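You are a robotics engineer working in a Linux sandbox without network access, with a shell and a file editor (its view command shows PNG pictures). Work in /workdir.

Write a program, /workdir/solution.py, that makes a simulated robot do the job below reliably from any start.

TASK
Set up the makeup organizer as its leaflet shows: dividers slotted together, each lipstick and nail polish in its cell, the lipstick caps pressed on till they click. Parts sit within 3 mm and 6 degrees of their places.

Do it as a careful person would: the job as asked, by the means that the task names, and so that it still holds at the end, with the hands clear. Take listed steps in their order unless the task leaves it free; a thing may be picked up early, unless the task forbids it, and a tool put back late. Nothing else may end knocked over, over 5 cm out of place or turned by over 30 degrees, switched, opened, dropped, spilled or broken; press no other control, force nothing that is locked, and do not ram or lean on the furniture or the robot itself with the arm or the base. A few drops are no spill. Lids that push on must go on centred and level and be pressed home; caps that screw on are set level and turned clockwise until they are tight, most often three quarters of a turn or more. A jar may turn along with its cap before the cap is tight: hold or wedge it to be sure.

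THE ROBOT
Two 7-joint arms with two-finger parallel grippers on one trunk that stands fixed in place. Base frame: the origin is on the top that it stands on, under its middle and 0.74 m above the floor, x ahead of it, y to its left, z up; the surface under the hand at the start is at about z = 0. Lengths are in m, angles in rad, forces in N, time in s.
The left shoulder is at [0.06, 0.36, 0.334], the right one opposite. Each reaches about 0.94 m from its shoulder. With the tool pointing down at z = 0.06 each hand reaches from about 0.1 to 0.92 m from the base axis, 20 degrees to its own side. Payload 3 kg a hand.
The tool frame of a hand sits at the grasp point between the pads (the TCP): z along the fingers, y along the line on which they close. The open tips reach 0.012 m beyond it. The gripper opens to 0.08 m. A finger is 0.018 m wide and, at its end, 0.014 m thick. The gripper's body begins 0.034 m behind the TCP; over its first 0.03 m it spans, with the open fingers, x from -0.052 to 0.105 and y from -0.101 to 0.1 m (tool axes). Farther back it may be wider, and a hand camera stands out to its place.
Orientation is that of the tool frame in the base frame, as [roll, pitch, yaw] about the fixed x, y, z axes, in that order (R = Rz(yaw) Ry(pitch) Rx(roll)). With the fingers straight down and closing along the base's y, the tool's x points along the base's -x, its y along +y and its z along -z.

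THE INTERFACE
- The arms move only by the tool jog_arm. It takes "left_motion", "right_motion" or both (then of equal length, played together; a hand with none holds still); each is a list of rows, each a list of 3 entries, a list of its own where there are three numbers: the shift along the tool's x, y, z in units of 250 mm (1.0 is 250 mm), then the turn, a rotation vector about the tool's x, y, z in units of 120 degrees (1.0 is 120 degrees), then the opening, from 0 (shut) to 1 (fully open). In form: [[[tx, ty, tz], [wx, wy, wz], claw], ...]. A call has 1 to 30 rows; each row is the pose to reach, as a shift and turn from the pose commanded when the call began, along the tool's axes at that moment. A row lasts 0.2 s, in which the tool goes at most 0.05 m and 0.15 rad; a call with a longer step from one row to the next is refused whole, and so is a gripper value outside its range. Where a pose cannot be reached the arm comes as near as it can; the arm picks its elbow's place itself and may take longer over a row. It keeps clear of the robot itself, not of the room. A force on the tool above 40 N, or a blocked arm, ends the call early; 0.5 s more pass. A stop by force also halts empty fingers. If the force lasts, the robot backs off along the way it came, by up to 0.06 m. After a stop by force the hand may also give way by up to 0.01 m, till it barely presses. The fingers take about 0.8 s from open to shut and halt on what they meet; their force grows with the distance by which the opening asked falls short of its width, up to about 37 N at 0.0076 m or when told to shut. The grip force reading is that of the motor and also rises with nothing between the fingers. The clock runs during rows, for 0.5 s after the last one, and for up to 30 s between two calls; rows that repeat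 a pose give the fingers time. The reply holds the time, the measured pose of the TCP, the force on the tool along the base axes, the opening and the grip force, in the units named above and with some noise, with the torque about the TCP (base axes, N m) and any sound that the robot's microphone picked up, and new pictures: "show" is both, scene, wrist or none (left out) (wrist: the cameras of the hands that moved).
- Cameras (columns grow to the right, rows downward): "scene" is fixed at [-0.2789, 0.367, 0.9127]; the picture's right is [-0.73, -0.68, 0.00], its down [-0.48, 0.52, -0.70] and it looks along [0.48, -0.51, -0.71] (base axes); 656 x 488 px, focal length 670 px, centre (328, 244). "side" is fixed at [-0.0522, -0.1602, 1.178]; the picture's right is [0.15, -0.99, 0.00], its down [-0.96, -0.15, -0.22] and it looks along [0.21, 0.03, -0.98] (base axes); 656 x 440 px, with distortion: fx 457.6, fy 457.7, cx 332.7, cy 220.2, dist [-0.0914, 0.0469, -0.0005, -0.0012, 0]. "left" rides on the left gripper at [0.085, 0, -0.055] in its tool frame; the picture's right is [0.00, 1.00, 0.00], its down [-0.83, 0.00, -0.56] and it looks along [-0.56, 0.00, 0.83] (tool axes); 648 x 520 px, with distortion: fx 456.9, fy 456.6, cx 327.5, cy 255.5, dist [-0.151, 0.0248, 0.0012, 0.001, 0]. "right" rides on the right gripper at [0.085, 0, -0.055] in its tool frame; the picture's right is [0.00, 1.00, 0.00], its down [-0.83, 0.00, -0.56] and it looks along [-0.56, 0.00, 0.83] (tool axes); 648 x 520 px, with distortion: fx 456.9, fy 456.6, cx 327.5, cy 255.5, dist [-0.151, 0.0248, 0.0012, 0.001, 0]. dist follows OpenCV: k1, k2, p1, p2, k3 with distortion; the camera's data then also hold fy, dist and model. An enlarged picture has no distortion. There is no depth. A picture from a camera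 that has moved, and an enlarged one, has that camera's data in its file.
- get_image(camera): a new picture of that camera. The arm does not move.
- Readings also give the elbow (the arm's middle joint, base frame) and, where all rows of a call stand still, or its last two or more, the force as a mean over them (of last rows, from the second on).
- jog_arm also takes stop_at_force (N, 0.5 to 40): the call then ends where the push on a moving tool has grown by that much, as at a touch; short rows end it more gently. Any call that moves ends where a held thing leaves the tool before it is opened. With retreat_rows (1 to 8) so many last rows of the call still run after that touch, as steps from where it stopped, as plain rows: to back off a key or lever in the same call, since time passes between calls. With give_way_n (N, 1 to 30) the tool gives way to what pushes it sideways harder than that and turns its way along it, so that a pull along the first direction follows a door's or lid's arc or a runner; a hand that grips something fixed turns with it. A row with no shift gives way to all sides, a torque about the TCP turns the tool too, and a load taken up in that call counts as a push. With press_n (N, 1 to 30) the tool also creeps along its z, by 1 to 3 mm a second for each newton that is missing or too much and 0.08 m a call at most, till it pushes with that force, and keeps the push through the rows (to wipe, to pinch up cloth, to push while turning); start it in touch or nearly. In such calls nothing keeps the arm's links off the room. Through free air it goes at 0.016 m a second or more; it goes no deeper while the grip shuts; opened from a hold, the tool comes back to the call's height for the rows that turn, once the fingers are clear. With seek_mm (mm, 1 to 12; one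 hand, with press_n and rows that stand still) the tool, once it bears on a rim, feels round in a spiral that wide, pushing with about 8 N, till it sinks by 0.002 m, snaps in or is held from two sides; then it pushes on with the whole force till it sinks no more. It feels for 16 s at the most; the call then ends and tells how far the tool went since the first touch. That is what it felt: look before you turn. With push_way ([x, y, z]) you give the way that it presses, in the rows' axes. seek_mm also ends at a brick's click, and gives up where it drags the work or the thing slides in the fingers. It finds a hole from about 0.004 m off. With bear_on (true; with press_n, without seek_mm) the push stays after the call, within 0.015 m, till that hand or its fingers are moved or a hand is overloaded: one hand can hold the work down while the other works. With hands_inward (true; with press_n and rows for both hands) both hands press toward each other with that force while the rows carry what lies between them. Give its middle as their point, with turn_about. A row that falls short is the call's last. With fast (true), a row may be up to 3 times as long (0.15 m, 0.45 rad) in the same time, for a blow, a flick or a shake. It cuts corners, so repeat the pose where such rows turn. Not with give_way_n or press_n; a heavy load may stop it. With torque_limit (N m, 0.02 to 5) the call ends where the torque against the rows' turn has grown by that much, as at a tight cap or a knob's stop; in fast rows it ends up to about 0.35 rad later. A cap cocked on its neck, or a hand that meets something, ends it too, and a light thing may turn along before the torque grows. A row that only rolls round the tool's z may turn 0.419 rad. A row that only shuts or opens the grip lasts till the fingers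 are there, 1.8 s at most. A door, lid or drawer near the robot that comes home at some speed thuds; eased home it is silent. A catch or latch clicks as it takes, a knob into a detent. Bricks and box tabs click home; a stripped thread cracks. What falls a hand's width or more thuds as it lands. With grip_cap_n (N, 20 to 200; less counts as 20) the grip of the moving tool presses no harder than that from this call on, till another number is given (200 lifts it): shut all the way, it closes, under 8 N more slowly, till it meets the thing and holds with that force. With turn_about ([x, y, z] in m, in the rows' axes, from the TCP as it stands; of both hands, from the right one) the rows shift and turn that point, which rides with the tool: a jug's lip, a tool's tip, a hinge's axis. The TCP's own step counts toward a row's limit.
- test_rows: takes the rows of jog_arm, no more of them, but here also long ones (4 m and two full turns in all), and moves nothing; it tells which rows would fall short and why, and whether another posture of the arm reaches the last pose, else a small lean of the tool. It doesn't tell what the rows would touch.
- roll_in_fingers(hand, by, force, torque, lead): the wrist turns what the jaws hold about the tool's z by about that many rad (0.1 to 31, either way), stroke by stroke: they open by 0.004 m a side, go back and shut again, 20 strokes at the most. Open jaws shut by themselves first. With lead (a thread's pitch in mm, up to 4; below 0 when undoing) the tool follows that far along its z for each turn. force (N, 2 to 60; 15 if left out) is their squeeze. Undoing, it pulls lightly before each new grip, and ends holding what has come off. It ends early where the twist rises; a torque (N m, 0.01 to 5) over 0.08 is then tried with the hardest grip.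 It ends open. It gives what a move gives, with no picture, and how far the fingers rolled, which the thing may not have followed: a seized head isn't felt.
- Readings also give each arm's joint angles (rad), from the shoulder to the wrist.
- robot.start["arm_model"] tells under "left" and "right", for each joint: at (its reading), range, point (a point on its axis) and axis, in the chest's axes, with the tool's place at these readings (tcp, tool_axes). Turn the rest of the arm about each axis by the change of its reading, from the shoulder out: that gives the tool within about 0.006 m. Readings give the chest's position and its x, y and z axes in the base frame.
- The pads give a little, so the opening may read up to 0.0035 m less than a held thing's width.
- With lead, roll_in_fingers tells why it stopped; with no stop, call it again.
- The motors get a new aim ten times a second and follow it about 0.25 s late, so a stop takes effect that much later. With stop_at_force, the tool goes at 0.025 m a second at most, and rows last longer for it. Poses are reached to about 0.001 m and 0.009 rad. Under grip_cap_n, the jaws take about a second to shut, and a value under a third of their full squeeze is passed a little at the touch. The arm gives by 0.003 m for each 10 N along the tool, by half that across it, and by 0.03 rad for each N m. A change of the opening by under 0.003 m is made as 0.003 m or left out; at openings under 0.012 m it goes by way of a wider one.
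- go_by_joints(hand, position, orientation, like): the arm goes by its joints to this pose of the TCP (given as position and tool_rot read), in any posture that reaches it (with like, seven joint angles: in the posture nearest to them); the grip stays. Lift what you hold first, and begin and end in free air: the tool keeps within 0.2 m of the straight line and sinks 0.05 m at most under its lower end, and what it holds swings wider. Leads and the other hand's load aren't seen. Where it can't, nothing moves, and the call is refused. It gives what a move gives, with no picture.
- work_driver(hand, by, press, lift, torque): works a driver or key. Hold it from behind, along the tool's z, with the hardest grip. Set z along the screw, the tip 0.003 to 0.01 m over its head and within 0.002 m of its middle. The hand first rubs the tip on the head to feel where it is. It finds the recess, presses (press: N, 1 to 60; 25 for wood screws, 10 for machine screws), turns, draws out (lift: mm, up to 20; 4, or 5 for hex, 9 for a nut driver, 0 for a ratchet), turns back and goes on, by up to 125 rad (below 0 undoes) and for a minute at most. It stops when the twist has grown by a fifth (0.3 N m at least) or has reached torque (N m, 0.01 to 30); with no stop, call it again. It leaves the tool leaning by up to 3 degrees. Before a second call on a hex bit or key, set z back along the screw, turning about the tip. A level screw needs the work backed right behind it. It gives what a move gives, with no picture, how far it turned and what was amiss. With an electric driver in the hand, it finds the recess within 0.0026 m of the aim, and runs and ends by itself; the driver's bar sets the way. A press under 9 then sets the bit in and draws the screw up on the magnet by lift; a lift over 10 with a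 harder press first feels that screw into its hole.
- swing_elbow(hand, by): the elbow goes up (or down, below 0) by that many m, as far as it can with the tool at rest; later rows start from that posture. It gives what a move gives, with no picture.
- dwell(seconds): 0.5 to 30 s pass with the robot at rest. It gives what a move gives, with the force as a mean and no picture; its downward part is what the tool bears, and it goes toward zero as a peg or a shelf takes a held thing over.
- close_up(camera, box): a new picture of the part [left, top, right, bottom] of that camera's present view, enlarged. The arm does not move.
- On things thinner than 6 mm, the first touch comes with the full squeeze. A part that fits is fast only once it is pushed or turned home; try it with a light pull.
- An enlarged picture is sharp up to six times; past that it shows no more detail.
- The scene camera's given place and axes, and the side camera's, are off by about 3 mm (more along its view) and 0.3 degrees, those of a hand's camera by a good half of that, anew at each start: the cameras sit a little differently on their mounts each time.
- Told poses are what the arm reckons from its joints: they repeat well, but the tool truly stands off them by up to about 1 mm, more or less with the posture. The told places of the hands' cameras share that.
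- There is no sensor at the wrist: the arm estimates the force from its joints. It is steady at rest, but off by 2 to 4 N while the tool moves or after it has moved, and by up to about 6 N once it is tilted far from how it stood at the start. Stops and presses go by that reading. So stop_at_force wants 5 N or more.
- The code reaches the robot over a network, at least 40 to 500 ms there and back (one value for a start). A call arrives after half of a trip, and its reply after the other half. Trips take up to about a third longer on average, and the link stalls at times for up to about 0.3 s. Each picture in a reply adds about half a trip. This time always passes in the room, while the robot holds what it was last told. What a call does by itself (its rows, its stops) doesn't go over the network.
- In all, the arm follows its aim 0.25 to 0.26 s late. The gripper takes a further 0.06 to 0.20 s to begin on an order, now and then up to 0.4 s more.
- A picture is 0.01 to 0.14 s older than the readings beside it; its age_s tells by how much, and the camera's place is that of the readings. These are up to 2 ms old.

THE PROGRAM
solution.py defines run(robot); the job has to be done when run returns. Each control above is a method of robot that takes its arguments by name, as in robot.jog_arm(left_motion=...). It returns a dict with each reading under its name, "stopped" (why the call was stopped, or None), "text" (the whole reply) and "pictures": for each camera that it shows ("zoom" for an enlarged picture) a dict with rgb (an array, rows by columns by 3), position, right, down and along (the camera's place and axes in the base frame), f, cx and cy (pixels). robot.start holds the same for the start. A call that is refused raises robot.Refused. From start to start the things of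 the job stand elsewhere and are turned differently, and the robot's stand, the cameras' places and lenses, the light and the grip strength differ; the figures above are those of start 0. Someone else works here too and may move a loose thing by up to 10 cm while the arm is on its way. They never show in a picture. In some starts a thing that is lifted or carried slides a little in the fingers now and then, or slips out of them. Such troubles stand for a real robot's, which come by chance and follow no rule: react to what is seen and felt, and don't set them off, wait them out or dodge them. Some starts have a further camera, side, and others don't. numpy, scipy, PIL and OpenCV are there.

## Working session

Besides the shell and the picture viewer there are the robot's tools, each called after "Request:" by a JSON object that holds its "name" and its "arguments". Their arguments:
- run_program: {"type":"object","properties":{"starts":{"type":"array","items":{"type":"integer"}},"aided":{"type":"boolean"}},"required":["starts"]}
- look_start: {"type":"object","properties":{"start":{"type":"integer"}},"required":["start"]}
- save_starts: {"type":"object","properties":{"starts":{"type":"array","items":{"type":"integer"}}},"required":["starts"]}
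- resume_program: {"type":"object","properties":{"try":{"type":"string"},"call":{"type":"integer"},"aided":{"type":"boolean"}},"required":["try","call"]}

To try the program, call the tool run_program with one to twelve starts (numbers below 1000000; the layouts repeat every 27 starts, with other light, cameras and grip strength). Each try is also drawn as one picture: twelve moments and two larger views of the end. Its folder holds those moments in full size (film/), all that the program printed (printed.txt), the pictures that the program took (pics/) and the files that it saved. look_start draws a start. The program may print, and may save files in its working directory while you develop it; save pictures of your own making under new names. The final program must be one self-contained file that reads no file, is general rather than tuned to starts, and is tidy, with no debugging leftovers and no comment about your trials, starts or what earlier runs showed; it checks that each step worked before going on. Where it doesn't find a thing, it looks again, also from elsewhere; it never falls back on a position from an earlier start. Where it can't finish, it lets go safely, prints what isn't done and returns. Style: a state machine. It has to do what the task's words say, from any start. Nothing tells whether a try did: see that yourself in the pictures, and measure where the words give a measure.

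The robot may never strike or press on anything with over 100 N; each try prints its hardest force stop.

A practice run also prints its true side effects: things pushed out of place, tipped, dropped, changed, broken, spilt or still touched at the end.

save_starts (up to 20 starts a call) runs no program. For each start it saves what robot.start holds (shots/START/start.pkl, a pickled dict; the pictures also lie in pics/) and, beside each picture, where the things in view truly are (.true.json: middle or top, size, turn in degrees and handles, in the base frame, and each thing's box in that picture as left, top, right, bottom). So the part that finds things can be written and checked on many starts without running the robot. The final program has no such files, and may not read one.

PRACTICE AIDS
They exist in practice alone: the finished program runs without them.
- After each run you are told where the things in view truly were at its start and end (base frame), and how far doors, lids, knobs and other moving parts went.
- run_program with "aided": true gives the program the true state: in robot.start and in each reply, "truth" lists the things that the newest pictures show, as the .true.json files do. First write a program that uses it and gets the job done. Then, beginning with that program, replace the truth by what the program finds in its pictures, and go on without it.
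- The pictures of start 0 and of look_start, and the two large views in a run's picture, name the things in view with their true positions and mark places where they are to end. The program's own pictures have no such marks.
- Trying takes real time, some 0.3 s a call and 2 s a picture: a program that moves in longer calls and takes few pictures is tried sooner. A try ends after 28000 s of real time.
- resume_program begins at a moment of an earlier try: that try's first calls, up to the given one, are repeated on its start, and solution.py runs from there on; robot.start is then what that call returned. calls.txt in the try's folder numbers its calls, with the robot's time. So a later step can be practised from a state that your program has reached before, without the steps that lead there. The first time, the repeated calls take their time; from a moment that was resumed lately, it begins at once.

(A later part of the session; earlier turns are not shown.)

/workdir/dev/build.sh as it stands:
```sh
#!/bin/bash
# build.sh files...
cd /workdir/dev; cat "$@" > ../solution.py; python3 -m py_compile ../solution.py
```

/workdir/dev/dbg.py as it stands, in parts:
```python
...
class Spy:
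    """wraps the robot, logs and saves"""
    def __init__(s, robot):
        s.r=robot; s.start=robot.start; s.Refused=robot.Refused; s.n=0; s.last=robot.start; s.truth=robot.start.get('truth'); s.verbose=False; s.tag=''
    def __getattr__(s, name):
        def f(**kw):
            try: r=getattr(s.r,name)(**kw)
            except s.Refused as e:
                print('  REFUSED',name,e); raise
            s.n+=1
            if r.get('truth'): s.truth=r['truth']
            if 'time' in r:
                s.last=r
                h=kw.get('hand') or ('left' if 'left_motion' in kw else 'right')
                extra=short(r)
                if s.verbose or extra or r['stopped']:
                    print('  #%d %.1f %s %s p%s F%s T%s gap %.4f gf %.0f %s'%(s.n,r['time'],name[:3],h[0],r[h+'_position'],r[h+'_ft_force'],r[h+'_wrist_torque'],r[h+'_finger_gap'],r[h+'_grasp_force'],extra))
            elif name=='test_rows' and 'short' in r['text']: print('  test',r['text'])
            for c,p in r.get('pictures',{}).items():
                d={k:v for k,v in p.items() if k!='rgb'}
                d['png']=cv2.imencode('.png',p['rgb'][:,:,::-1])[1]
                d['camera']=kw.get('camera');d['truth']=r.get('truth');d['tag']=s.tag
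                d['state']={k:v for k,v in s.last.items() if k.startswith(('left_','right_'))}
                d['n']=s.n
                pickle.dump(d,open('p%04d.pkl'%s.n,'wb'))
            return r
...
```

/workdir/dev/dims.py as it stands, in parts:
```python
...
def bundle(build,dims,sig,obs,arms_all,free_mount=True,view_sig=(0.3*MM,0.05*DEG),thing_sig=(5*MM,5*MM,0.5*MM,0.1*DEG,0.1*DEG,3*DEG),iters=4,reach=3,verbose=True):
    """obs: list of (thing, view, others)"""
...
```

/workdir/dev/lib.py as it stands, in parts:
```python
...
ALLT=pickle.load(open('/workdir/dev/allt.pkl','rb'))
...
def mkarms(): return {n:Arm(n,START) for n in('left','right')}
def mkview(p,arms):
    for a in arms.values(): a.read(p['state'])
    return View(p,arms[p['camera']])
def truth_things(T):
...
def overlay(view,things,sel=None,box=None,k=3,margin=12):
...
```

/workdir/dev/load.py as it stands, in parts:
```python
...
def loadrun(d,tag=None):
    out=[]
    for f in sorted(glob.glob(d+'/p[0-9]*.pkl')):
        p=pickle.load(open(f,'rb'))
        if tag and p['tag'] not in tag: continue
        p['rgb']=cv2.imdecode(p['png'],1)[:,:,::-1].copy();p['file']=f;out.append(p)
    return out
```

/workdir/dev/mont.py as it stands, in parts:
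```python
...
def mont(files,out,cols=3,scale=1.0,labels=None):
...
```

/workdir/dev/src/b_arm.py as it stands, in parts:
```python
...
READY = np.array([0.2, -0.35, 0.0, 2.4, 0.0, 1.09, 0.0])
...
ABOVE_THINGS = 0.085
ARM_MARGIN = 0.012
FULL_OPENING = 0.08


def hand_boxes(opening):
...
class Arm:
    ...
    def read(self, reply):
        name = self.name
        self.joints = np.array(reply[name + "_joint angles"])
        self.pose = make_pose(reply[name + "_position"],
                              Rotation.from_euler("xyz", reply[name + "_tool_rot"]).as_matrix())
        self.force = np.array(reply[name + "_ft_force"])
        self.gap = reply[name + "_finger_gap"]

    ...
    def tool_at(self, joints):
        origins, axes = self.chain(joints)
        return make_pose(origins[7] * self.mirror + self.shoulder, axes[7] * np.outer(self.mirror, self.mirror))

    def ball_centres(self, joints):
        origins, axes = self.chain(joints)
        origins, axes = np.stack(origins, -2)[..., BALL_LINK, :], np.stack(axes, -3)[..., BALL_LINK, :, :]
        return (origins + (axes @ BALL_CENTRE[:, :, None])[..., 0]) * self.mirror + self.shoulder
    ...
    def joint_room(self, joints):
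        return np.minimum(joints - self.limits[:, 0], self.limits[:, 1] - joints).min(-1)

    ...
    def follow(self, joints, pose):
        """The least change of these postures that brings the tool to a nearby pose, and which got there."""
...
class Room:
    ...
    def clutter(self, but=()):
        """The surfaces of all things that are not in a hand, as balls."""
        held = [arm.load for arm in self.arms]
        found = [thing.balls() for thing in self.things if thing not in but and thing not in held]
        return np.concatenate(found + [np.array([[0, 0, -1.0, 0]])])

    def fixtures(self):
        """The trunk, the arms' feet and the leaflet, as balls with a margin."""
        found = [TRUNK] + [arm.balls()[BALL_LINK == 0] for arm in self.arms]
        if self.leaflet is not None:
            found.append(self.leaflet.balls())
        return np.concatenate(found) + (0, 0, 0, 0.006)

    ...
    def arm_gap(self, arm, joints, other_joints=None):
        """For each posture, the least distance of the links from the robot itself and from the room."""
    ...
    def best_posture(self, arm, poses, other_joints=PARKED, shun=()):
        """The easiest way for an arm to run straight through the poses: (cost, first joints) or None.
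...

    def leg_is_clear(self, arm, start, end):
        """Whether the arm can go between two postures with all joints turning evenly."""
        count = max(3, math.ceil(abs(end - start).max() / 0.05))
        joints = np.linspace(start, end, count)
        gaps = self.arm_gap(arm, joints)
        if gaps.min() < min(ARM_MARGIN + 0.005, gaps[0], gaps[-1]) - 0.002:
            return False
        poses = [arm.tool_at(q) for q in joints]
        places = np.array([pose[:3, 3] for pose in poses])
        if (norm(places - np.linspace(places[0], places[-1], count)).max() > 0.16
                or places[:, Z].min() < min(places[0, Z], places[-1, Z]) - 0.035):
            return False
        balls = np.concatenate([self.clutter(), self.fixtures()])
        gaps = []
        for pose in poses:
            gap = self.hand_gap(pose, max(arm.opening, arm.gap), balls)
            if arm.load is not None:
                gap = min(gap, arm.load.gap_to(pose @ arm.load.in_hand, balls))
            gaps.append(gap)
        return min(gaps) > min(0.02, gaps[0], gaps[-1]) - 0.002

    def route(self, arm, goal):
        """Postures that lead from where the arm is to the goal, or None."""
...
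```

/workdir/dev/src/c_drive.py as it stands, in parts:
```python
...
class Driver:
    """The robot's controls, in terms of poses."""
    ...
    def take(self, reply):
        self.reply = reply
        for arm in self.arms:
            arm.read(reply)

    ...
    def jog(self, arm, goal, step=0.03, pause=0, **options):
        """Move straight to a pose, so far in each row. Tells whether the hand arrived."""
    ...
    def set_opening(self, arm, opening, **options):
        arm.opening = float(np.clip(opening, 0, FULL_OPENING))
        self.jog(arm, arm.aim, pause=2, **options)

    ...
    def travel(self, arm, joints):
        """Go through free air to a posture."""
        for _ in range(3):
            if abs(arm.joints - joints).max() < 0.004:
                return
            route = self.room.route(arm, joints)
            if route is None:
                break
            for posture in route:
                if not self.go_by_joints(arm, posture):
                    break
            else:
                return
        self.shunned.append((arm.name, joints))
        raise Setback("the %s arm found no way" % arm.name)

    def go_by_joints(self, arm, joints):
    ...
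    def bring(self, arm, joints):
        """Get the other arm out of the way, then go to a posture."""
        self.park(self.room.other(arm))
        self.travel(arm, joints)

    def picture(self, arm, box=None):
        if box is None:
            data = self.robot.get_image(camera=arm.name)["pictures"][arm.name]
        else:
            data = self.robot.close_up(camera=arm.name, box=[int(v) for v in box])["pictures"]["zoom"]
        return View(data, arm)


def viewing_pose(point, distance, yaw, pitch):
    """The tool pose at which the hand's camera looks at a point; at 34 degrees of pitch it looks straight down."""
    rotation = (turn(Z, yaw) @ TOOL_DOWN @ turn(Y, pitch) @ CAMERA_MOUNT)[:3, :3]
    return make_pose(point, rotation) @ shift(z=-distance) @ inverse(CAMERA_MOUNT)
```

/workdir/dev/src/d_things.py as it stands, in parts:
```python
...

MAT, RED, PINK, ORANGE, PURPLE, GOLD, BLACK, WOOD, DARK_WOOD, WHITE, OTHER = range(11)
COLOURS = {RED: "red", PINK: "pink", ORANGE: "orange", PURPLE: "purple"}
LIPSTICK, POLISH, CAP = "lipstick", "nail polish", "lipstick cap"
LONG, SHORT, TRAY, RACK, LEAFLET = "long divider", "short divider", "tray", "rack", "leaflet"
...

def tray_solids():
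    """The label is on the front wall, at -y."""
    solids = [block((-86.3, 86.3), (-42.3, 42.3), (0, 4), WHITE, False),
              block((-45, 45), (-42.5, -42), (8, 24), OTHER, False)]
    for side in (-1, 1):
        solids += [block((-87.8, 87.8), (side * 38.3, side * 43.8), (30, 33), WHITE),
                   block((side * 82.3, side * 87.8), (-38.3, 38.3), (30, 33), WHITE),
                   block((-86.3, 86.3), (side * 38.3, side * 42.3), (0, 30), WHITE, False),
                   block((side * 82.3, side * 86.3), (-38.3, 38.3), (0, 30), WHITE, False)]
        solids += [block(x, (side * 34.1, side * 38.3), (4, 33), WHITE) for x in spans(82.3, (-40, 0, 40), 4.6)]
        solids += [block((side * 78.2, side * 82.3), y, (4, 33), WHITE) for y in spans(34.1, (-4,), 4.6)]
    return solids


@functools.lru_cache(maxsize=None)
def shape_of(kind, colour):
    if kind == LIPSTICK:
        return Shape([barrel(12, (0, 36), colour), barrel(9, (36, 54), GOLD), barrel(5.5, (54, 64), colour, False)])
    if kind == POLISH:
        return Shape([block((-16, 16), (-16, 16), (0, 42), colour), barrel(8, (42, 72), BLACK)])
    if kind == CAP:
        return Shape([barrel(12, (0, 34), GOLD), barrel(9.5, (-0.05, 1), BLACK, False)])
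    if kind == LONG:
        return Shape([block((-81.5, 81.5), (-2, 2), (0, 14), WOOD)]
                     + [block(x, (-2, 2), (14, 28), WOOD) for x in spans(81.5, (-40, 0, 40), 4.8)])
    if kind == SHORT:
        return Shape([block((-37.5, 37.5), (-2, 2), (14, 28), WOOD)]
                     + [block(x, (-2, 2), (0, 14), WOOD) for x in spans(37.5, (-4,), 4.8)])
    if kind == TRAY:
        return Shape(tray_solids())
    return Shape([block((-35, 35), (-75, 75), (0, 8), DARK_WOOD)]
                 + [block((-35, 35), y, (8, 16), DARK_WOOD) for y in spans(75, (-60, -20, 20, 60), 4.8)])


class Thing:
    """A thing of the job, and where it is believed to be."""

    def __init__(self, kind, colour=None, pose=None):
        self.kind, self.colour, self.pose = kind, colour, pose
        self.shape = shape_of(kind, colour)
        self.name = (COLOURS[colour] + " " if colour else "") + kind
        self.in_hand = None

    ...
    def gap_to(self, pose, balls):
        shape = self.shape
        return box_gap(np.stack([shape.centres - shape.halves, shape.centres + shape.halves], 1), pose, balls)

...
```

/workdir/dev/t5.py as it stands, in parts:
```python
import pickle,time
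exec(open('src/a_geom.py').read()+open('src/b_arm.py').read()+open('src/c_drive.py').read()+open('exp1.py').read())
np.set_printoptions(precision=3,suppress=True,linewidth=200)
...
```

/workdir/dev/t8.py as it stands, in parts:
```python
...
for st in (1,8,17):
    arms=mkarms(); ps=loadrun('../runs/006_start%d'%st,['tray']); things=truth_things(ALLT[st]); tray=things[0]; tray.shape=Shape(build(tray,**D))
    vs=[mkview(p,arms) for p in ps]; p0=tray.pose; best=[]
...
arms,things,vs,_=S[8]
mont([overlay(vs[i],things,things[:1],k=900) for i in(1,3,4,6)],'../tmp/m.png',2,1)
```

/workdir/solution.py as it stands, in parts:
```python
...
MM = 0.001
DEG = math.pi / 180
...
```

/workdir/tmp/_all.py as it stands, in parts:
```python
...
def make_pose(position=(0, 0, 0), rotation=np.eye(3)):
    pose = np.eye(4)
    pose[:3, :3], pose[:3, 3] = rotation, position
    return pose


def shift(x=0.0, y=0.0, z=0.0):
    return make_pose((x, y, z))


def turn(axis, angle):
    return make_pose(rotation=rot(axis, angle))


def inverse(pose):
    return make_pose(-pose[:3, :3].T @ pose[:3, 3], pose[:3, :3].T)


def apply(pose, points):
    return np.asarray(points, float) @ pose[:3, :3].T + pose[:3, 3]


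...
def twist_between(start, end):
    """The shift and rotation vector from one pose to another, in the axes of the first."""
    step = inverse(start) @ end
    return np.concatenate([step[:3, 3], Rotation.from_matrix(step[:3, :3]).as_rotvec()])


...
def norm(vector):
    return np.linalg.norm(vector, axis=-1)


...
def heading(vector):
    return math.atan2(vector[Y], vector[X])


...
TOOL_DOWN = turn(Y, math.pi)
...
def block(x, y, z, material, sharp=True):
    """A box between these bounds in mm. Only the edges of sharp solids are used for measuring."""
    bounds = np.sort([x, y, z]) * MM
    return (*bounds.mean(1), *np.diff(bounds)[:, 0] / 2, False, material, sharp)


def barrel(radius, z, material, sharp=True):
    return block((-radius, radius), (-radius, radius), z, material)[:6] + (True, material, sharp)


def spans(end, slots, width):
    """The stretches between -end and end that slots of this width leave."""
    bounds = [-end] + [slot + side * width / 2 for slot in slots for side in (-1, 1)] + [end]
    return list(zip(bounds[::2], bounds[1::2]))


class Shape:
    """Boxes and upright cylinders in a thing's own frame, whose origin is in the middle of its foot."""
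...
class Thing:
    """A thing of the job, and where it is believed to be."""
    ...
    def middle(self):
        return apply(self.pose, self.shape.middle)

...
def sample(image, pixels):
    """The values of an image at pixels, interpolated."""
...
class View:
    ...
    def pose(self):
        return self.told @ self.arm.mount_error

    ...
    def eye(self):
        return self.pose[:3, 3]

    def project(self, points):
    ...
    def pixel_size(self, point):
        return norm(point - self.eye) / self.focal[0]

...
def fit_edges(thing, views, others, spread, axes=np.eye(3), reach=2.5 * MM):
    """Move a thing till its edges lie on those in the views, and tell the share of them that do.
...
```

View /workdir/tmp/m.png

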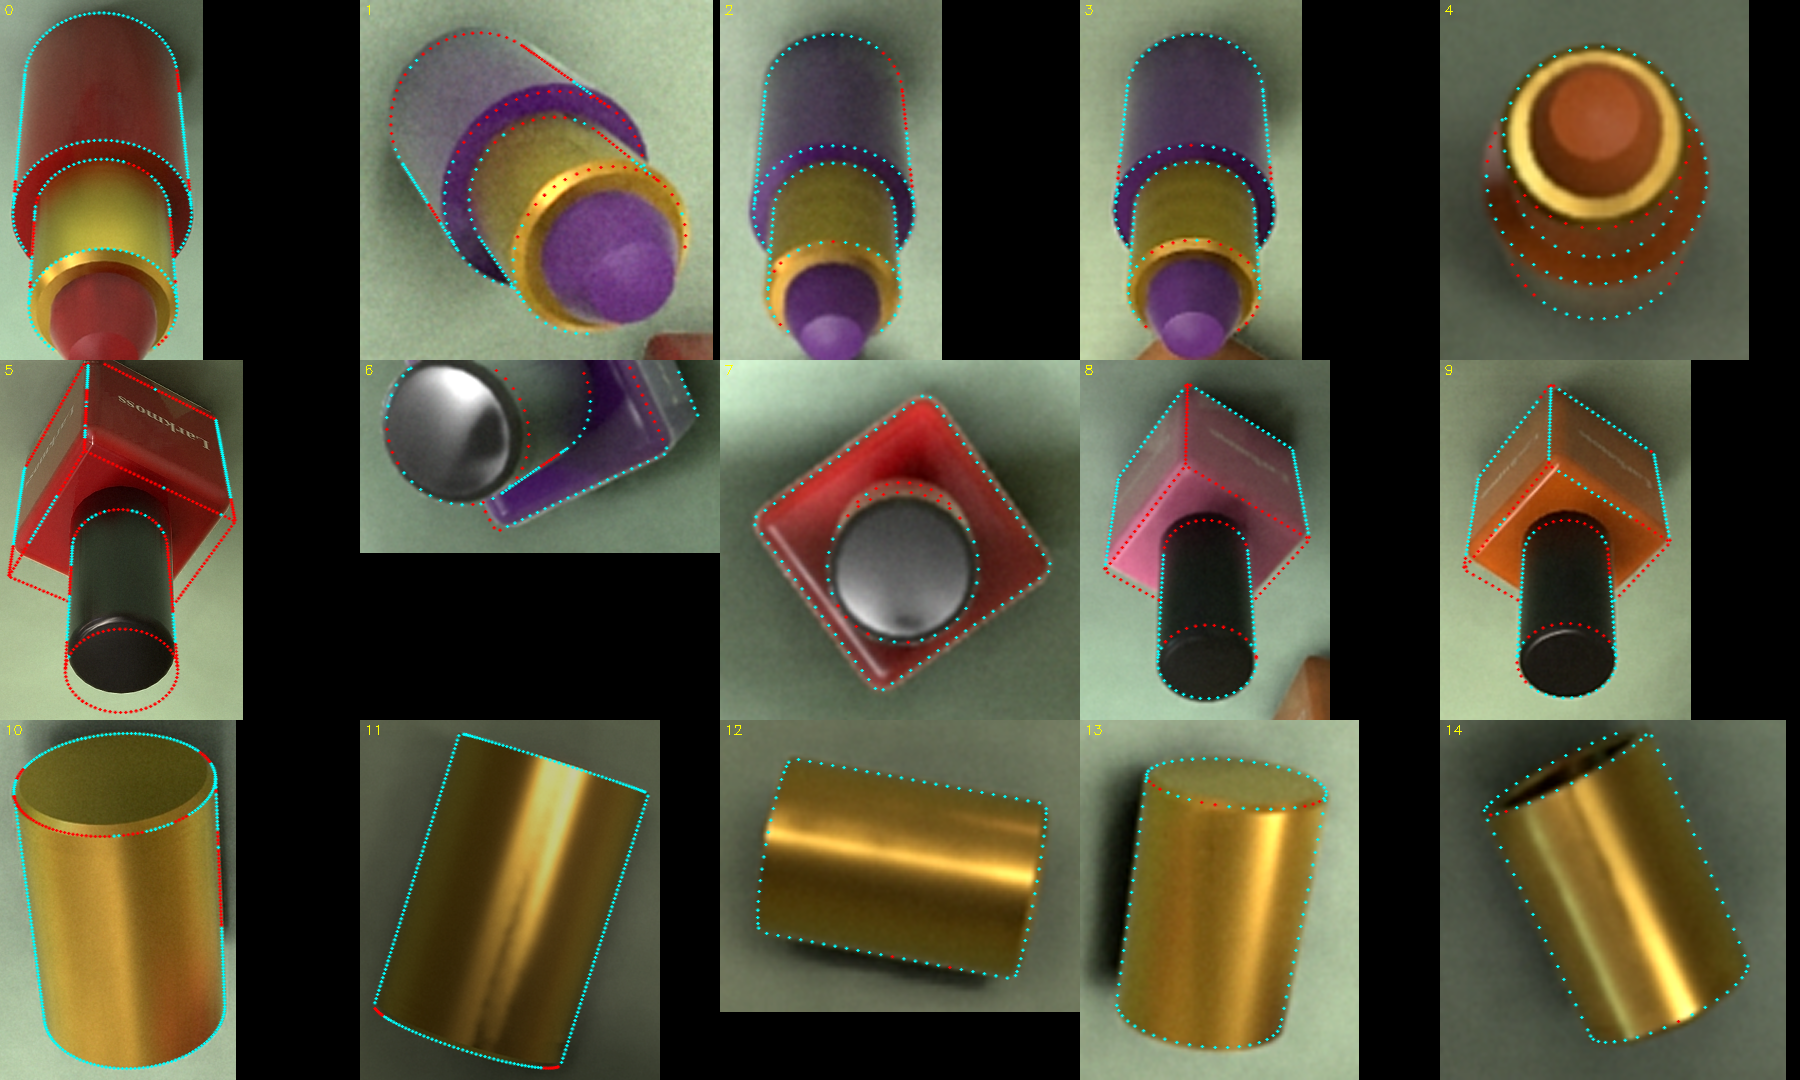

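```bash
cd /workdir/dev; cat > t9.py <<'E'
from dims import *
CAL=pickle.load(open('cal.pkl','rb'))
def build(t,L,Ll,W,z0,cL,cW,fl,rb,hb,rs,hs,w,pb,rc,hc,r,h,ro,lL,sL,th,dH,nw,nd,rw,r0,r1,rH,**d):
    c=t.colour;iL=82.3;iW=38.3;H=33;sw=4.6
    if t.kind==LIPSTICK: return [barrel(rb,(0,hb),c),barrel(rs,(hb,hs),GOLD),barrel(5.5,(hs,64),c,False)]
    if t.kind==POLISH:
        k=w-ro
        return [block((-w,w),(-k,k),(0,pb),c),block((-k,k),(-w,w),(0,pb),c),barrel(rc,(pb,hc),BLACK)]+[(a*k*MM,b*k*MM)+barrel(ro,(0,pb),c)[2:] for a in(-1,1) for b in(-1,1)]
    if t.kind==CAP: return [barrel(r,(17-h/2,17+h/2),GOLD)]
    if t.kind==LONG: return [block((-lL,lL),(-th,th),(0,nd),WOOD)]+[block(x,(-th,th),(nd,dH),WOOD) for x in spans(lL,(-40,0,40),nw)]
    if t.kind==SHORT: return [block((-sL,sL),(-th,th),(0,dH),WOOD)]
    if t.kind==RACK: return [block((-rw,rw),(-r0,r1),(0,rH),DARK_WOOD)]
    solids=[block((-iL,iL),(-iW,iW),(0,fl),WHITE,False),block((-40,40),(-W-0.1,-W+1),(11.75,28),OTHER)]
    for s in (-1,1):
        solids+=[block((-Ll,Ll),(s*iW,s*W),(z0,H),WHITE),block((s*iL,s*L),(-iW,iW),(z0,H),WHITE)]
        solids+=[block(x,(s*cW,s*iW),(fl,H),WHITE) for x in spans(iL,(-40,0,40),sw)]
        solids+=[block((s*cL,s*iL),y,(fl,H),WHITE) for y in spans(cW,(-4,),sw)]
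    return solids
D=dict(L=88,Ll=87,W=44,z0=3,cL=78.2,cW=34.1,fl=10.3,rb=11.8,hb=36,rs=8.9,hs=55,w=15.8,pb=37,rc=8.7,hc=71,r=11.9,h=34,ro=2.5,lL=81.5,sL=37.5,th=2,dH=28,nw=4.8,nd=14,rw=35,r0=72,r1=72,rH=16)
obs=[];S={}
for st in (1,8,17):
    arms=mkarms()
    for n in arms: arms[n].mount_error=CAL[st][0][n]@shift(z=-1.5*MM)
    ps=[p for p in loadrun('../runs/006_start%d'%st,['tray','thing','rack','survey']) if st!=17 or p['n']<80]; things=truth_things(ALLT[st]); things[0].pose=CAL[st][1].copy();things[0].pose[2,3]=0
    pl=things[1].pose; mid=np.mean([t.pose[:3,3] for t in things[1:5]],0)
    things.append(Thing(RACK,None,make_pose((mid[0],mid[1],0),pl[:3,:3]))); print(apply(inverse(things[-1].pose),pl[:3,3]))
    vs=[mkview(p,arms) for p in ps]
    for t in things: t.shape=Shape(build(t,**D))
    for t in things:
        oth=[o for o in things if o is not t]
        mine=[v for v in vs if sample(v.usable,v.project(t.middle[None]))[0]>.9 and v.pixel_size(t.middle)<0.7*MM]
        mine=sorted(mine,key=lambda v:v.pixel_size(t.middle))[:12 if t.kind==TRAY else 5]
        if len(mine)<2: continue
        fit_edges(t,mine,oth,[2*MM,2*MM,.2*MM,.1*DEG,.1*DEG,2*DEG]); obs+=[(t,v,oth) for v in mine]
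    S[st]=(arms,things)
D,x=bundle(build,D,{'r0':5,'r1':5},obs,None,iters=8,reach=5,verbose=False,view_sig=(.4*MM,.04*DEG),thing_sig=(3*MM,3*MM,0.2*MM,0.1*DEG,0.1*DEG,3*DEG))
for st in S:
    print(st,[twist_between(np.eye(4),a.mount_error)*[1e3,1e3,1e3,57.3,57.3,57.3] for a in S[st][0].values()])
    print('  ',np.array([(t.middle-u.middle)*1e3 for t,u in zip(S[st][1],truth_things(ALLT[st]))]).T.round(1))
    print('  ',np.array([(inverse(S[st][1][-1].pose)@t.pose)[:3,3]*1e3 for t in S[st][1][1:5]]).ravel().round(1))
pickle.dump({st:({n:a.mount_error for n,a in S[st][0].items()},[(t.kind,t.colour,t.pose) for t in S[st][1]]) for st in S},open('cal2.pkl','wb'))
ims=[]
for k in (POLISH,RACK,LONG):
    L=sorted([o for o in obs if o[0].kind==k],key=lambda o:o[1].pixel_size(o[0].middle))
    ims+=[overlay(v,[t]+oth,[t],k=480) for t,v,oth in (L[:12:3] if k==POLISH else L[:4])]
mont(ims,'../tmp/m.png',4,1)
E
time python3 t9.py
```

```text
[-0.     0.06   0.008]
[0.    0.06  0.008]
[-0.     0.06   0.008]
{'L': '87.95±0.03', 'Ll': '86.91±0.03', 'W': '43.95±0.01', 'z0': '2.99±0.07', 'cL': '78.15±0.02', 'cW': '34.07±0.01', 'fl': '10.27±0.04', 'rb': '11.73±0.01', 'hb': '34.97±0.06', 'rs': '8.85±0.01', 'hs': '53.77±0.08', 'w': '15.26±0.01', 'pb': '35.37±0.07', 'rc': '8.61±0.01', 'hc': '70.36±0.08', 'r': '11.77±0.01', 'h': '33.83±0.04', 'ro': '1.06±0.04', 'lL': '80.90±0.06', 'sL': '36.98±0.04', 'th': '2.08±0.01', 'dH': '26.93±0.07', 'nw': '5.18±0.05', 'nd': '12.89±0.15', 'rw': '33.85±0.03', 'r0': '72.64±1.56', 'r1': '70.62±1.56', 'rH': '16.44±0.09'}
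1 [array([ 0.241, -1.304,  0.794, -0.339,  0.3  , -0.052]), array([-0.341,  0.621,  1.197,  0.083,  0.213, -0.374])]
   [[ 0.3  0.1  0.1  0.1  0.9 -0.2  0.2  0.   1.4 -0.2  0.4 -0.3 -0.4  0.5  0.2  0.6]
 [ 1.9  0.2  0.2  0.3  0.1  0.8  2.2  0.   1.3  1.4  0.5  0.8  2.   2.1  2.   1.5]
 [-2.6 -0.9 -0.5 -0.4 -0.4  0.2 -0.2  0.  -1.6 -1.1 -1.1 -0.4 -1.1 -0.1 -0.6 -0.1]]
   [  0.1  65.3   7.2   0.   25.3   7.7  -0.  -14.8   7.7   0.2 -54.8   7.8]
8 [array([ 0.662, -0.524,  3.66 , -0.207,  0.02 ,  0.041]), array([-0.2  , -0.617,  0.214,  0.124,  0.034, -0.013])]
   [[ 0.6  0.5  0.7  0.1  0.5  0.4  0.5  0.3  1.   0.6  0.   0.3 -0.1  0.9  1.2 -0. ]
 [-1.3 -0.6 -1.2 -0.8 -0.6 -1.6 -1.6 -1.5 -2.  -1.7  0.  -1.3 -1.6 -1.2 -1.1  0. ]
 [-1.5 -1.  -0.8 -0.9 -0.9  0.3 -0.6 -0.3 -1.   0.  -0.5 -1.1 -0.8 -0.3 -1.   0. ]]
   [ -0.1  57.9   7.3  -0.1  17.8   7.5  -0.2 -22.3   7.4  -0.1 -62.3   7.3]
17 [array([-0.466, -2.715,  1.415, -0.071,  0.027,  0.039]), array([-0.35 , -1.305, -0.477, -0.031, -0.095, -0.208])]
   [[ 0.4  0.1  0.7 -0.   0.2  0.4  2.1  0.8  0.9  0.   0.4  0.1  1.2  0.   0.   0. ]
 [ 0.9  0.5  0.8  1.2  1.2  0.5  0.2  0.5  0.7  0.   1.2  0.9  0.5  0.   0.9  0. ]
 [-1.  -0.2 -0.3 -0.5 -0.5 -0.  -0.4 -0.1 -0.8  0.  -0.8 -0.5 -0.3  0.  -0.2  0. ]]
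   [  0.   65.3   7.6  -0.2  25.4   7.6  -0.4 -14.9   7.5  -0.1 -54.9   7.6]
real	1m9.478s
user	2m10.825s
sys	0m0.911s
```

View /workdir/tmp/m.png

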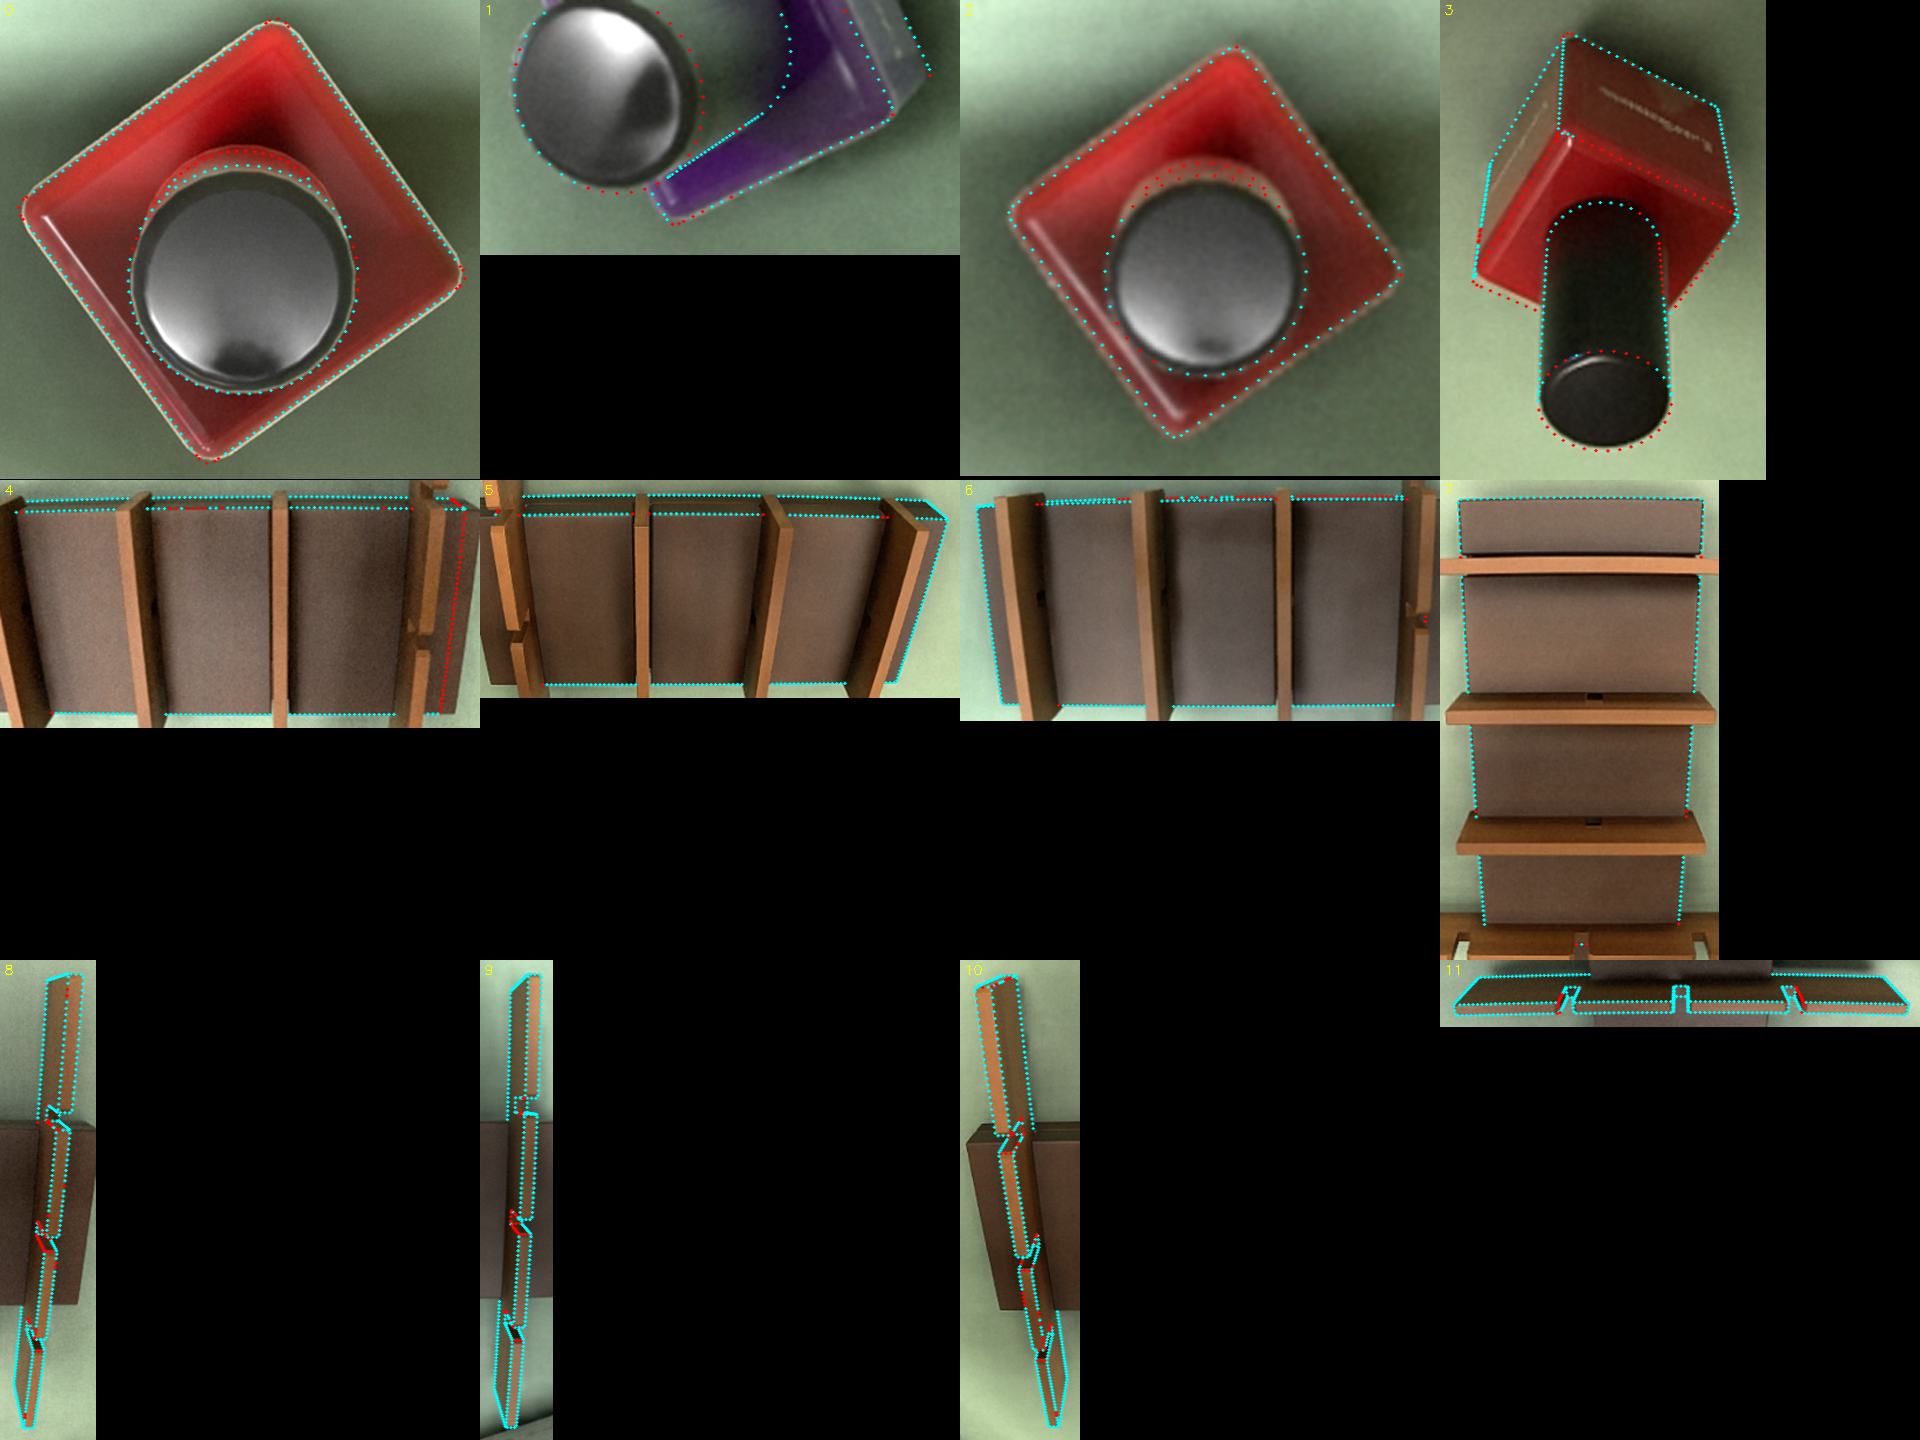

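```bash
cd /workdir/dev; python3 - <<'E'
s=open('src/b_arm.py').read()
i=s.index('    def leg_is_clear(self')
s=s[:i].rstrip()+'''


class Route:
    """A search for a way through free air from where an arm is to a posture."""

    def __init__(self, room, arm, goal):
        self.room, self.arm = room, arm
        self.balls = np.concatenate([room.clutter(), room.fixtures()])
        self.ends = np.array([arm.joints, goal])
        poses = [arm.tool_at(joints) for joints in self.ends]
        self.end_places = np.array([pose[:3, 3] for pose in poses])
        self.end_arm_gaps = room.arm_gap(arm, self.ends)
        self.end_hand_gaps = np.array([self.hand_gap(pose) for pose in poses])

    def hand_gap(self, pose):
        arm = self.arm
        gap = self.room.hand_gap(pose, max(arm.opening, arm.gap), self.balls)
        return gap if arm.load is None else min(gap, arm.load.gap_to(pose @ arm.load.in_hand, self.balls))

    def is_clear(self, start, end):
        """Whether the arm can go between two postures with all joints turning evenly.

        Only near the two ends of the route may it come as close to anything as it is there.
        """
        count = max(3, math.ceil(abs(end - start).max() / 0.04))
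        joints = np.linspace(start, end, count)
        needed = (self.end_arm_gaps + 0.01 * norm(joints[:, None] - self.ends)).min(1)
        if (self.room.arm_gap(self.arm, joints) < np.minimum(needed, ARM_MARGIN + 0.005) - 0.002).any():
            return False
        poses = self.arm.tool_at(joints)
        places = poses[:, :3, 3]
        if places[:, Z].min() < min(places[0, Z], places[-1, Z]) - 0.035:
            return False
        needed = (self.end_hand_gaps + 0.15 * norm(places[:, None] - self.end_places)).min(1)
        return all(self.hand_gap(pose) > min(least, HAND_MARGIN) - 0.002 for pose, least in zip(poses, needed))

    def raised(self, joints):
        """A posture and those that bring the hand straight up from it."""
        arm, chain = self.arm, [joints]
        for rise in (0.03, 0.05, 0.07):
            higher, arrived = arm.follow(chain[-1][None], shift(z=rise) @ arm.tool_at(chain[-1]))
            if not (arrived[0] and arm.joint_room(higher[0]) > 0.02 and self.is_clear(chain[-1], higher[0])):
                break
            chain.append(higher[0])
        return chain

    def find(self):
        """The postures to go through, or None."""
        start, goal = self.ends
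        if self.is_clear(start, goal):
            return [goal]
        trees = [[(joints, k - 1) for k, joints in enumerate(self.raised(end))] for end in self.ends]
        random, limits = np.random.default_rng(0), self.arm.limits
        grown = trees
        for attempt in range(500):
            for tree in grown:
                facing = trees[tree is trees[0]]
                nearest = self.nearest(facing, tree[-1][0])
                if self.is_clear(tree[-1][0], facing[nearest][0]):
                    path = self.branch(tree, len(tree) - 1)[::-1] + self.branch(facing, nearest)
                    return self.shorten(path if tree is trees[0] else path[::-1])
            middle = (READY, start, goal, start + (goal - start) * random.random())[attempt % 4]
            aim = np.clip(middle + random.normal(0, min(0.02 * attempt, 0.7), 7), limits[:, 0] + 0.1, limits[:, 1] - 0.1)
            grown = [tree for tree in trees if self.grow(tree, aim)]
        return None

    def grow(self, tree, aim):
        nearest = self.nearest(tree, aim)
        origin = tree[nearest][0]
        for reach in (1.2, 0.4):
            joints = origin + (aim - origin) * min(1, reach / max(norm(aim - origin), 1e-6))
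            if self.arm.tool_at(joints)[Z, 3] > 0.15 and self.is_clear(origin, joints):
                tree.append((joints, nearest))
                return True
        return False

    @staticmethod
    def nearest(tree, joints):
        return int(norm((np.array([node[0] for node in tree]) - joints) * JOINT_WEIGHTS).argmin())

    @staticmethod
    def branch(tree, index):
        found = []
        while index >= 0:
            joints, index = tree[index]
            found.append(joints)
        return found

    def shorten(self, path):
        kept, index = [], 0
        while index < len(path) - 1:
            index = next((k for k in range(len(path) - 1, index + 1, -1) if self.is_clear(path[index], path[k])),
                         index + 1)
            kept.append(path[index])
        return kept
'''
s=s.replace('''        origins, axes = self.chain(joints)
        return make_pose(origins[7] * self.mirror + self.shoulder, axes[7] * np.outer(self.mirror, self.mirror))
''','''        origins, axes = self.chain(joints)
        poses = np.tile(np.eye(4), joints.shape[:-1] + (1, 1))
        poses[..., :3, :3] = axes[7] * np.outer(self.mirror, self.mirror)
        poses[..., :3, 3] = origins[7] * self.mirror + self.shoulder
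        return poses
''')
s=s.replace('ARM_MARGIN = 0.012\n','ARM_MARGIN = 0.012\nHAND_MARGIN = 0.022\nJOINT_WEIGHTS = np.array([1, 1, 1, 1, 0.6, 0.6, 0.3])\n')
open('src/b_arm.py','w').write(s)
s=open('src/c_drive.py').read()
s=s.replace('''            route = self.room.route(arm, joints)
            if route is None:
                break
            for posture in route:
                if not self.go_by_joints(arm, posture):
                    break
            else:
                return
''','''            route = Route(self.room, arm, joints).find()
            if route is None:
                break
            steps = [step for start, end in zip([arm.joints] + route, route)
                     for step in np.linspace(start, end, math.ceil(norm((end - start) * JOINT_WEIGHTS) / 0.9) + 1)[1:]]
            if all(self.go_by_joints(arm, step) for step in steps):
                return
''')
open('src/c_drive.py','w').write(s)
s=open('src/d_things.py').read()
i=s.index('def tray_solids');j=s.index('class Thing')
s=s[:i]+'''def tray_solids():
    """The label is on the front wall, at -y."""
    solids = [block((-82.3, 82.3), (-38.3, 38.3), (0, 10.3), WHITE, False),
              block((-40, 40), (-44.1, -43), (11.8, 28), LABEL)]
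    for side in (-1, 1):
        solids += [block((-87, 87), (side * 38.3, side * 44), (3, 33), WHITE),
                   block((side * 82.3, side * 88), (-38.3, 38.3), (3, 33), WHITE)]
        solids += [block(x, (side * 34.1, side * 38.3), (10.3, 33), WHITE) for x in spans(82.3, (-40, 0, 40), 4.6)]
        solids += [block((side * 78.2, side * 82.3), y, (10.3, 33), WHITE) for y in spans(34.1, (-4,), 4.6)]
    return solids


@functools.lru_cache(maxsize=None)
def shape_of(kind, colour):
    if kind == LIPSTICK:
        return Shape([barrel(11.8, (0, 36), colour), barrel(8.9, (36, 55), GOLD), barrel(5.5, (55, 64), colour, False)])
    if kind == POLISH:
        return Shape([block((-15.3, 15.3), (-15.3, 15.3), (0, 36.5), colour), barrel(8.7, (36.5, 71.5), BLACK)])
    if kind == CAP:
        return Shape([barrel(11.85, (0, 34), GOLD), barrel(9.3, (-0.05, 1), BLACK, False)])
    if kind == LONG:
        return Shape([block((-81.3, 81.3), (-2, 2), (0, 14), WOOD)]
                     + [block(x, (-2, 2), (14, 28), WOOD) for x in spans(81.3, (-40, 0, 40), 5)])
    if kind == SHORT:
        return Shape([block((-37.3, 37.3), (-2, 2), (14, 28), WOOD)]
                     + [block(x, (-2, 2), (0, 14), WOOD) for x in spans(37.3, (-4,), 5)])
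    if kind == TRAY:
        return Shape(tray_solids())
    return Shape([block((-34, 34), (-75, 75), (0, 17), DARK_WOOD)])


'''+s[j:]
s=s.replace('WHITE, OTHER = range(11)','WHITE, LABEL = range(11)')
open('src/d_things.py','w').write(s)
E
cat > expc.py <<'E'
class Wedge:
    x0=0.45
    def distance(s,c): return np.maximum(c[...,2]-0.27,np.maximum((s.x0-c[...,0])*0.85+c[...,2]*0.5,abs(c[...,1])-0.36))
    def balls(s): return np.array([(s.x0+0.55*t,y,0.83*t,0.01) for t in np.arange(0,0.31,0.02) for y in np.arange(-0.34,0.34,0.02)])
def truth_things(T):
    out=[]
    inv={v:k for k,v in COLOURS.items()}
    for t in T:
        n=t['name'];c=np.array(t['centre']);col=inv.get(n.split()[0])
        kind={'makeup organizer':TRAY}.get(n,n if not col else n.split(' ',1)[1])
        if kind not in (TRAY,LONG,SHORT,CAP,LIPSTICK,POLISH): continue
        th=Thing(kind,col)
        R=turn(Z,t['yaw']*DEG)
        if kind==CAP and t['tilt']>45: R=R@turn(Y,t['tilt']*DEG)
        th.pose=shift(*c)@R@shift(*-th.shape.middle); out.append(th)
    return out
def look(d,point,dist,pitches=(34,24,44,10),yaws=range(0,360,30),arms=None):
    best=[];fx=np.concatenate([d.room.fixtures(),d.room.clutter()])
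    for arm in arms or d.arms:
        for k,pitch in enumerate(pitches):
            for yaw in yaws:
                T=viewing_pose(point,dist,yaw*DEG,pitch*DEG)
                if d.room.hand_gap(T,0.08,fx)<0.02: continue
                b=d.room.best_posture(arm,[T])
                if b: best.append((b[0]+0.25*k+0.1*abs(b[1]-arm.joints).max(),arm,b[1]))
    for c,arm,q in sorted(best,key=lambda b:b[0])[:3]:
        try: d.bring(arm,q); return d.picture(arm)
        except Setback as e: print(e,arm.joints,q)
    print('no look',point)
def goto(d,arm,poses):
    b=d.room.best_posture(arm,poses)
    if not b: print('no posture'); return False
    d.bring(arm,b[1]); return True
def down(p,yaw=0,pitch=0): return shift(*p)@turn(Z,yaw*DEG)@TOOL_DOWN@turn(Y,pitch*DEG)
E
cat > exp2.py <<'E'
def touch(d,arm,top,depth,label):
    d.jog(arm,top,pause=2); f0=d.robot.dwell(seconds=0.6)[arm.name+'_ft_force']
    d.robot.quiet=True
    ok=d.jog(arm,shift(z=-depth)@top,step=0.003,stop_at_force=8)
    z=arm.pose[2,3]; out=[]
    if not ok:
        for k in range(3):
            r=d.robot.dwell(seconds=0.6); d.take(r); out.append('%.1f:%.1f'%(arm.pose[2,3]*1e3,arm.force[2]-f0[2])); T=r[arm.name+'_wrist_torque']
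            if k<2: d.jog(arm,shift(z=-0.0015)@arm.aim,step=0.001)
        print(label,'stop z %.1f'%(z*1e3),out,T)
    else: print(label,'no touch to %.1f'%(z*1e3))
    d.robot.quiet=False
    d.jog(arm,top)
def run(robot):
    robot=Spy(robot);d=Driver(robot);d.room.leaflet=Wedge()
    for a in d.arms: d.jog(a,shift(z=max(0,0.35-a.pose[2,3]))@a.pose)
    L,R=d.arms
    things=truth_things(robot.start['truth']); d.room.things=things; tray=things[0]; ty=heading(tray.pose[:,0])/DEG
    robot.tag='cal'
    for arm in (R,L):
        for k,(dist,pitch) in enumerate(((0.16,0),(0.35,34),(0.2,60),(0.2,-15),(0.3,65),(0.16,34),(0.3,-10),(0.2,10))):
            look(d,tray.middle,dist,pitches=(pitch,pitch*0.7),yaws=[ty+90*k+o for o in (0,-30,30,180)],arms=[arm])
    for arm in (L,R):
        goto(d,arm,[down((*apply(tray.pose,(0,0,0))[:2],0.13),ty)]) or goto(d,arm,[down((*apply(tray.pose,(0,0,0))[:2],0.13),ty+180)])
        d.set_opening(arm,0); R0=arm.aim[:3,:3]
        for lab,p,z in (('floor',(0,0),0.034),('rim',(-0.02,0.040),0.055),('mat',(0,0.075),0.022),('mat',(0,-0.075),0.022)):
            P=apply(tray.pose,(*p,0))
            if min(norm(t.middle[:2]-P[:2]) for t in things[1:])<0.045 or d.room.hand_gap(make_pose((*P[:2],z-0.005),R0),0,d.room.clutter([tray]))<0.002: print('skip',lab); continue
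            d.jog(arm,make_pose((*P[:2],0.1),R0)); touch(d,arm,make_pose((*P[:2],z),R0),0.024,arm.name+' '+lab); d.jog(arm,make_pose((*P[:2],0.1),R0))
        d.set_opening(arm,0.08)
    arm=R;d.set_opening(arm,0)
    for pitch,z in ((0,.025),(30,.025),(45,.03),(55,.035),(65,.045),(80,.06),(-25,.035),(-35,.05),(-45,.07),(-60,.1)):
        for yaw in (0,180,-90,90,-45,135):
            T=down((0.42,-0.66,z+0.004),yaw,pitch)
            if d.room.hand_gap(shift(z=0.03)@T,0,d.room.clutter())>0.02 and d.room.best_posture(arm,[shift(z=0.12)@T,shift(z=0.03)@T]): break
        else: print('none',pitch); continue
        goto(d,arm,[shift(z=0.12)@T,shift(z=0.03)@T]); touch(d,arm,T,z-0.002,'pitch %d yaw %d'%(pitch,yaw)); d.jog(arm,shift(z=0.12)@T)
E
sed -i "s/if s.verbose or extra or r\['stopped'\]:/if not s.quiet and (s.verbose or extra or r['stopped']):/; s/s.verbose=False;/s.verbose=False; s.quiet=False;/" dbg.py
./build.sh src/*.py dbg.py expc.py exp2.py
python3 -c "
from lib import *
for st in range(27):
    T=ALLT[st]; print(st,T[0]['centre'][:2],T[0]['yaw'],'miny %.2f'%min(t['centre'][1] for t in T), 'near tray %.3f'%min(norm(np.array(t['centre'][:2])-T[0]['centre'][:2]) for t in T[1:]))
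"
```

```text
0 [0.223, -0.211] 176.0 miny -0.53 near tray 0.124
1 [0.232, -0.134] -9.0 miny -0.44 near tray 0.122
2 [0.299, -0.044] 81.0 miny -0.58 near tray 0.160
3 [0.288, -0.088] -63.0 miny -0.42 near tray 0.133
4 [0.385, -0.09] 40.0 miny -0.53 near tray 0.133
5 [0.322, -0.127] -85.0 miny -0.48 near tray 0.129
6 [0.364, -0.065] -83.0 miny -0.51 near tray 0.134
7 [0.317, -0.011] 178.0 miny -0.53 near tray 0.080
8 [0.283, 0.03] -86.0 miny -0.43 near tray 0.108
9 [0.288, -0.089] 48.0 miny -0.57 near tray 0.152
10 [0.337, 0.002] -89.0 miny -0.33 near tray 0.113
11 [0.254, -0.073] -69.0 miny -0.51 near tray 0.136
12 [0.232, 0.086] 24.0 miny -0.47 near tray 0.129
13 [0.195, -0.051] -173.0 miny -0.55 near tray 0.141
14 [0.255, 0.048] 89.0 miny -0.39 near tray 0.122
15 [0.369, -0.114] -92.0 miny -0.48 near tray 0.098
16 [0.207, -0.063] 16.0 miny -0.54 near tray 0.100
17 [0.276, -0.06] -3.0 miny -0.59 near tray 0.126
18 [0.257, 0.102] -171.0 miny -0.43 near tray 0.122
19 [0.276, -0.025] 147.0 miny -0.50 near tray 0.131
20 [0.356, -0.2] -96.0 miny -0.44 near tray 0.119
21 [0.272, 0.025] 0.0 miny -0.50 near tray 0.115
22 [0.386, 0.005] 11.0 miny -0.49 near tray 0.108
23 [0.314, -0.022] 102.0 miny -0.55 near tray 0.131
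24 [0.388, -0.139] 5.0 miny -0.49 near tray 0.134
25 [0.155, -0.125] 116.0 miny -0.40 near tray 0.162
26 [0.348, -0.144] -5.0 miny -0.43 near tray 0.093
```

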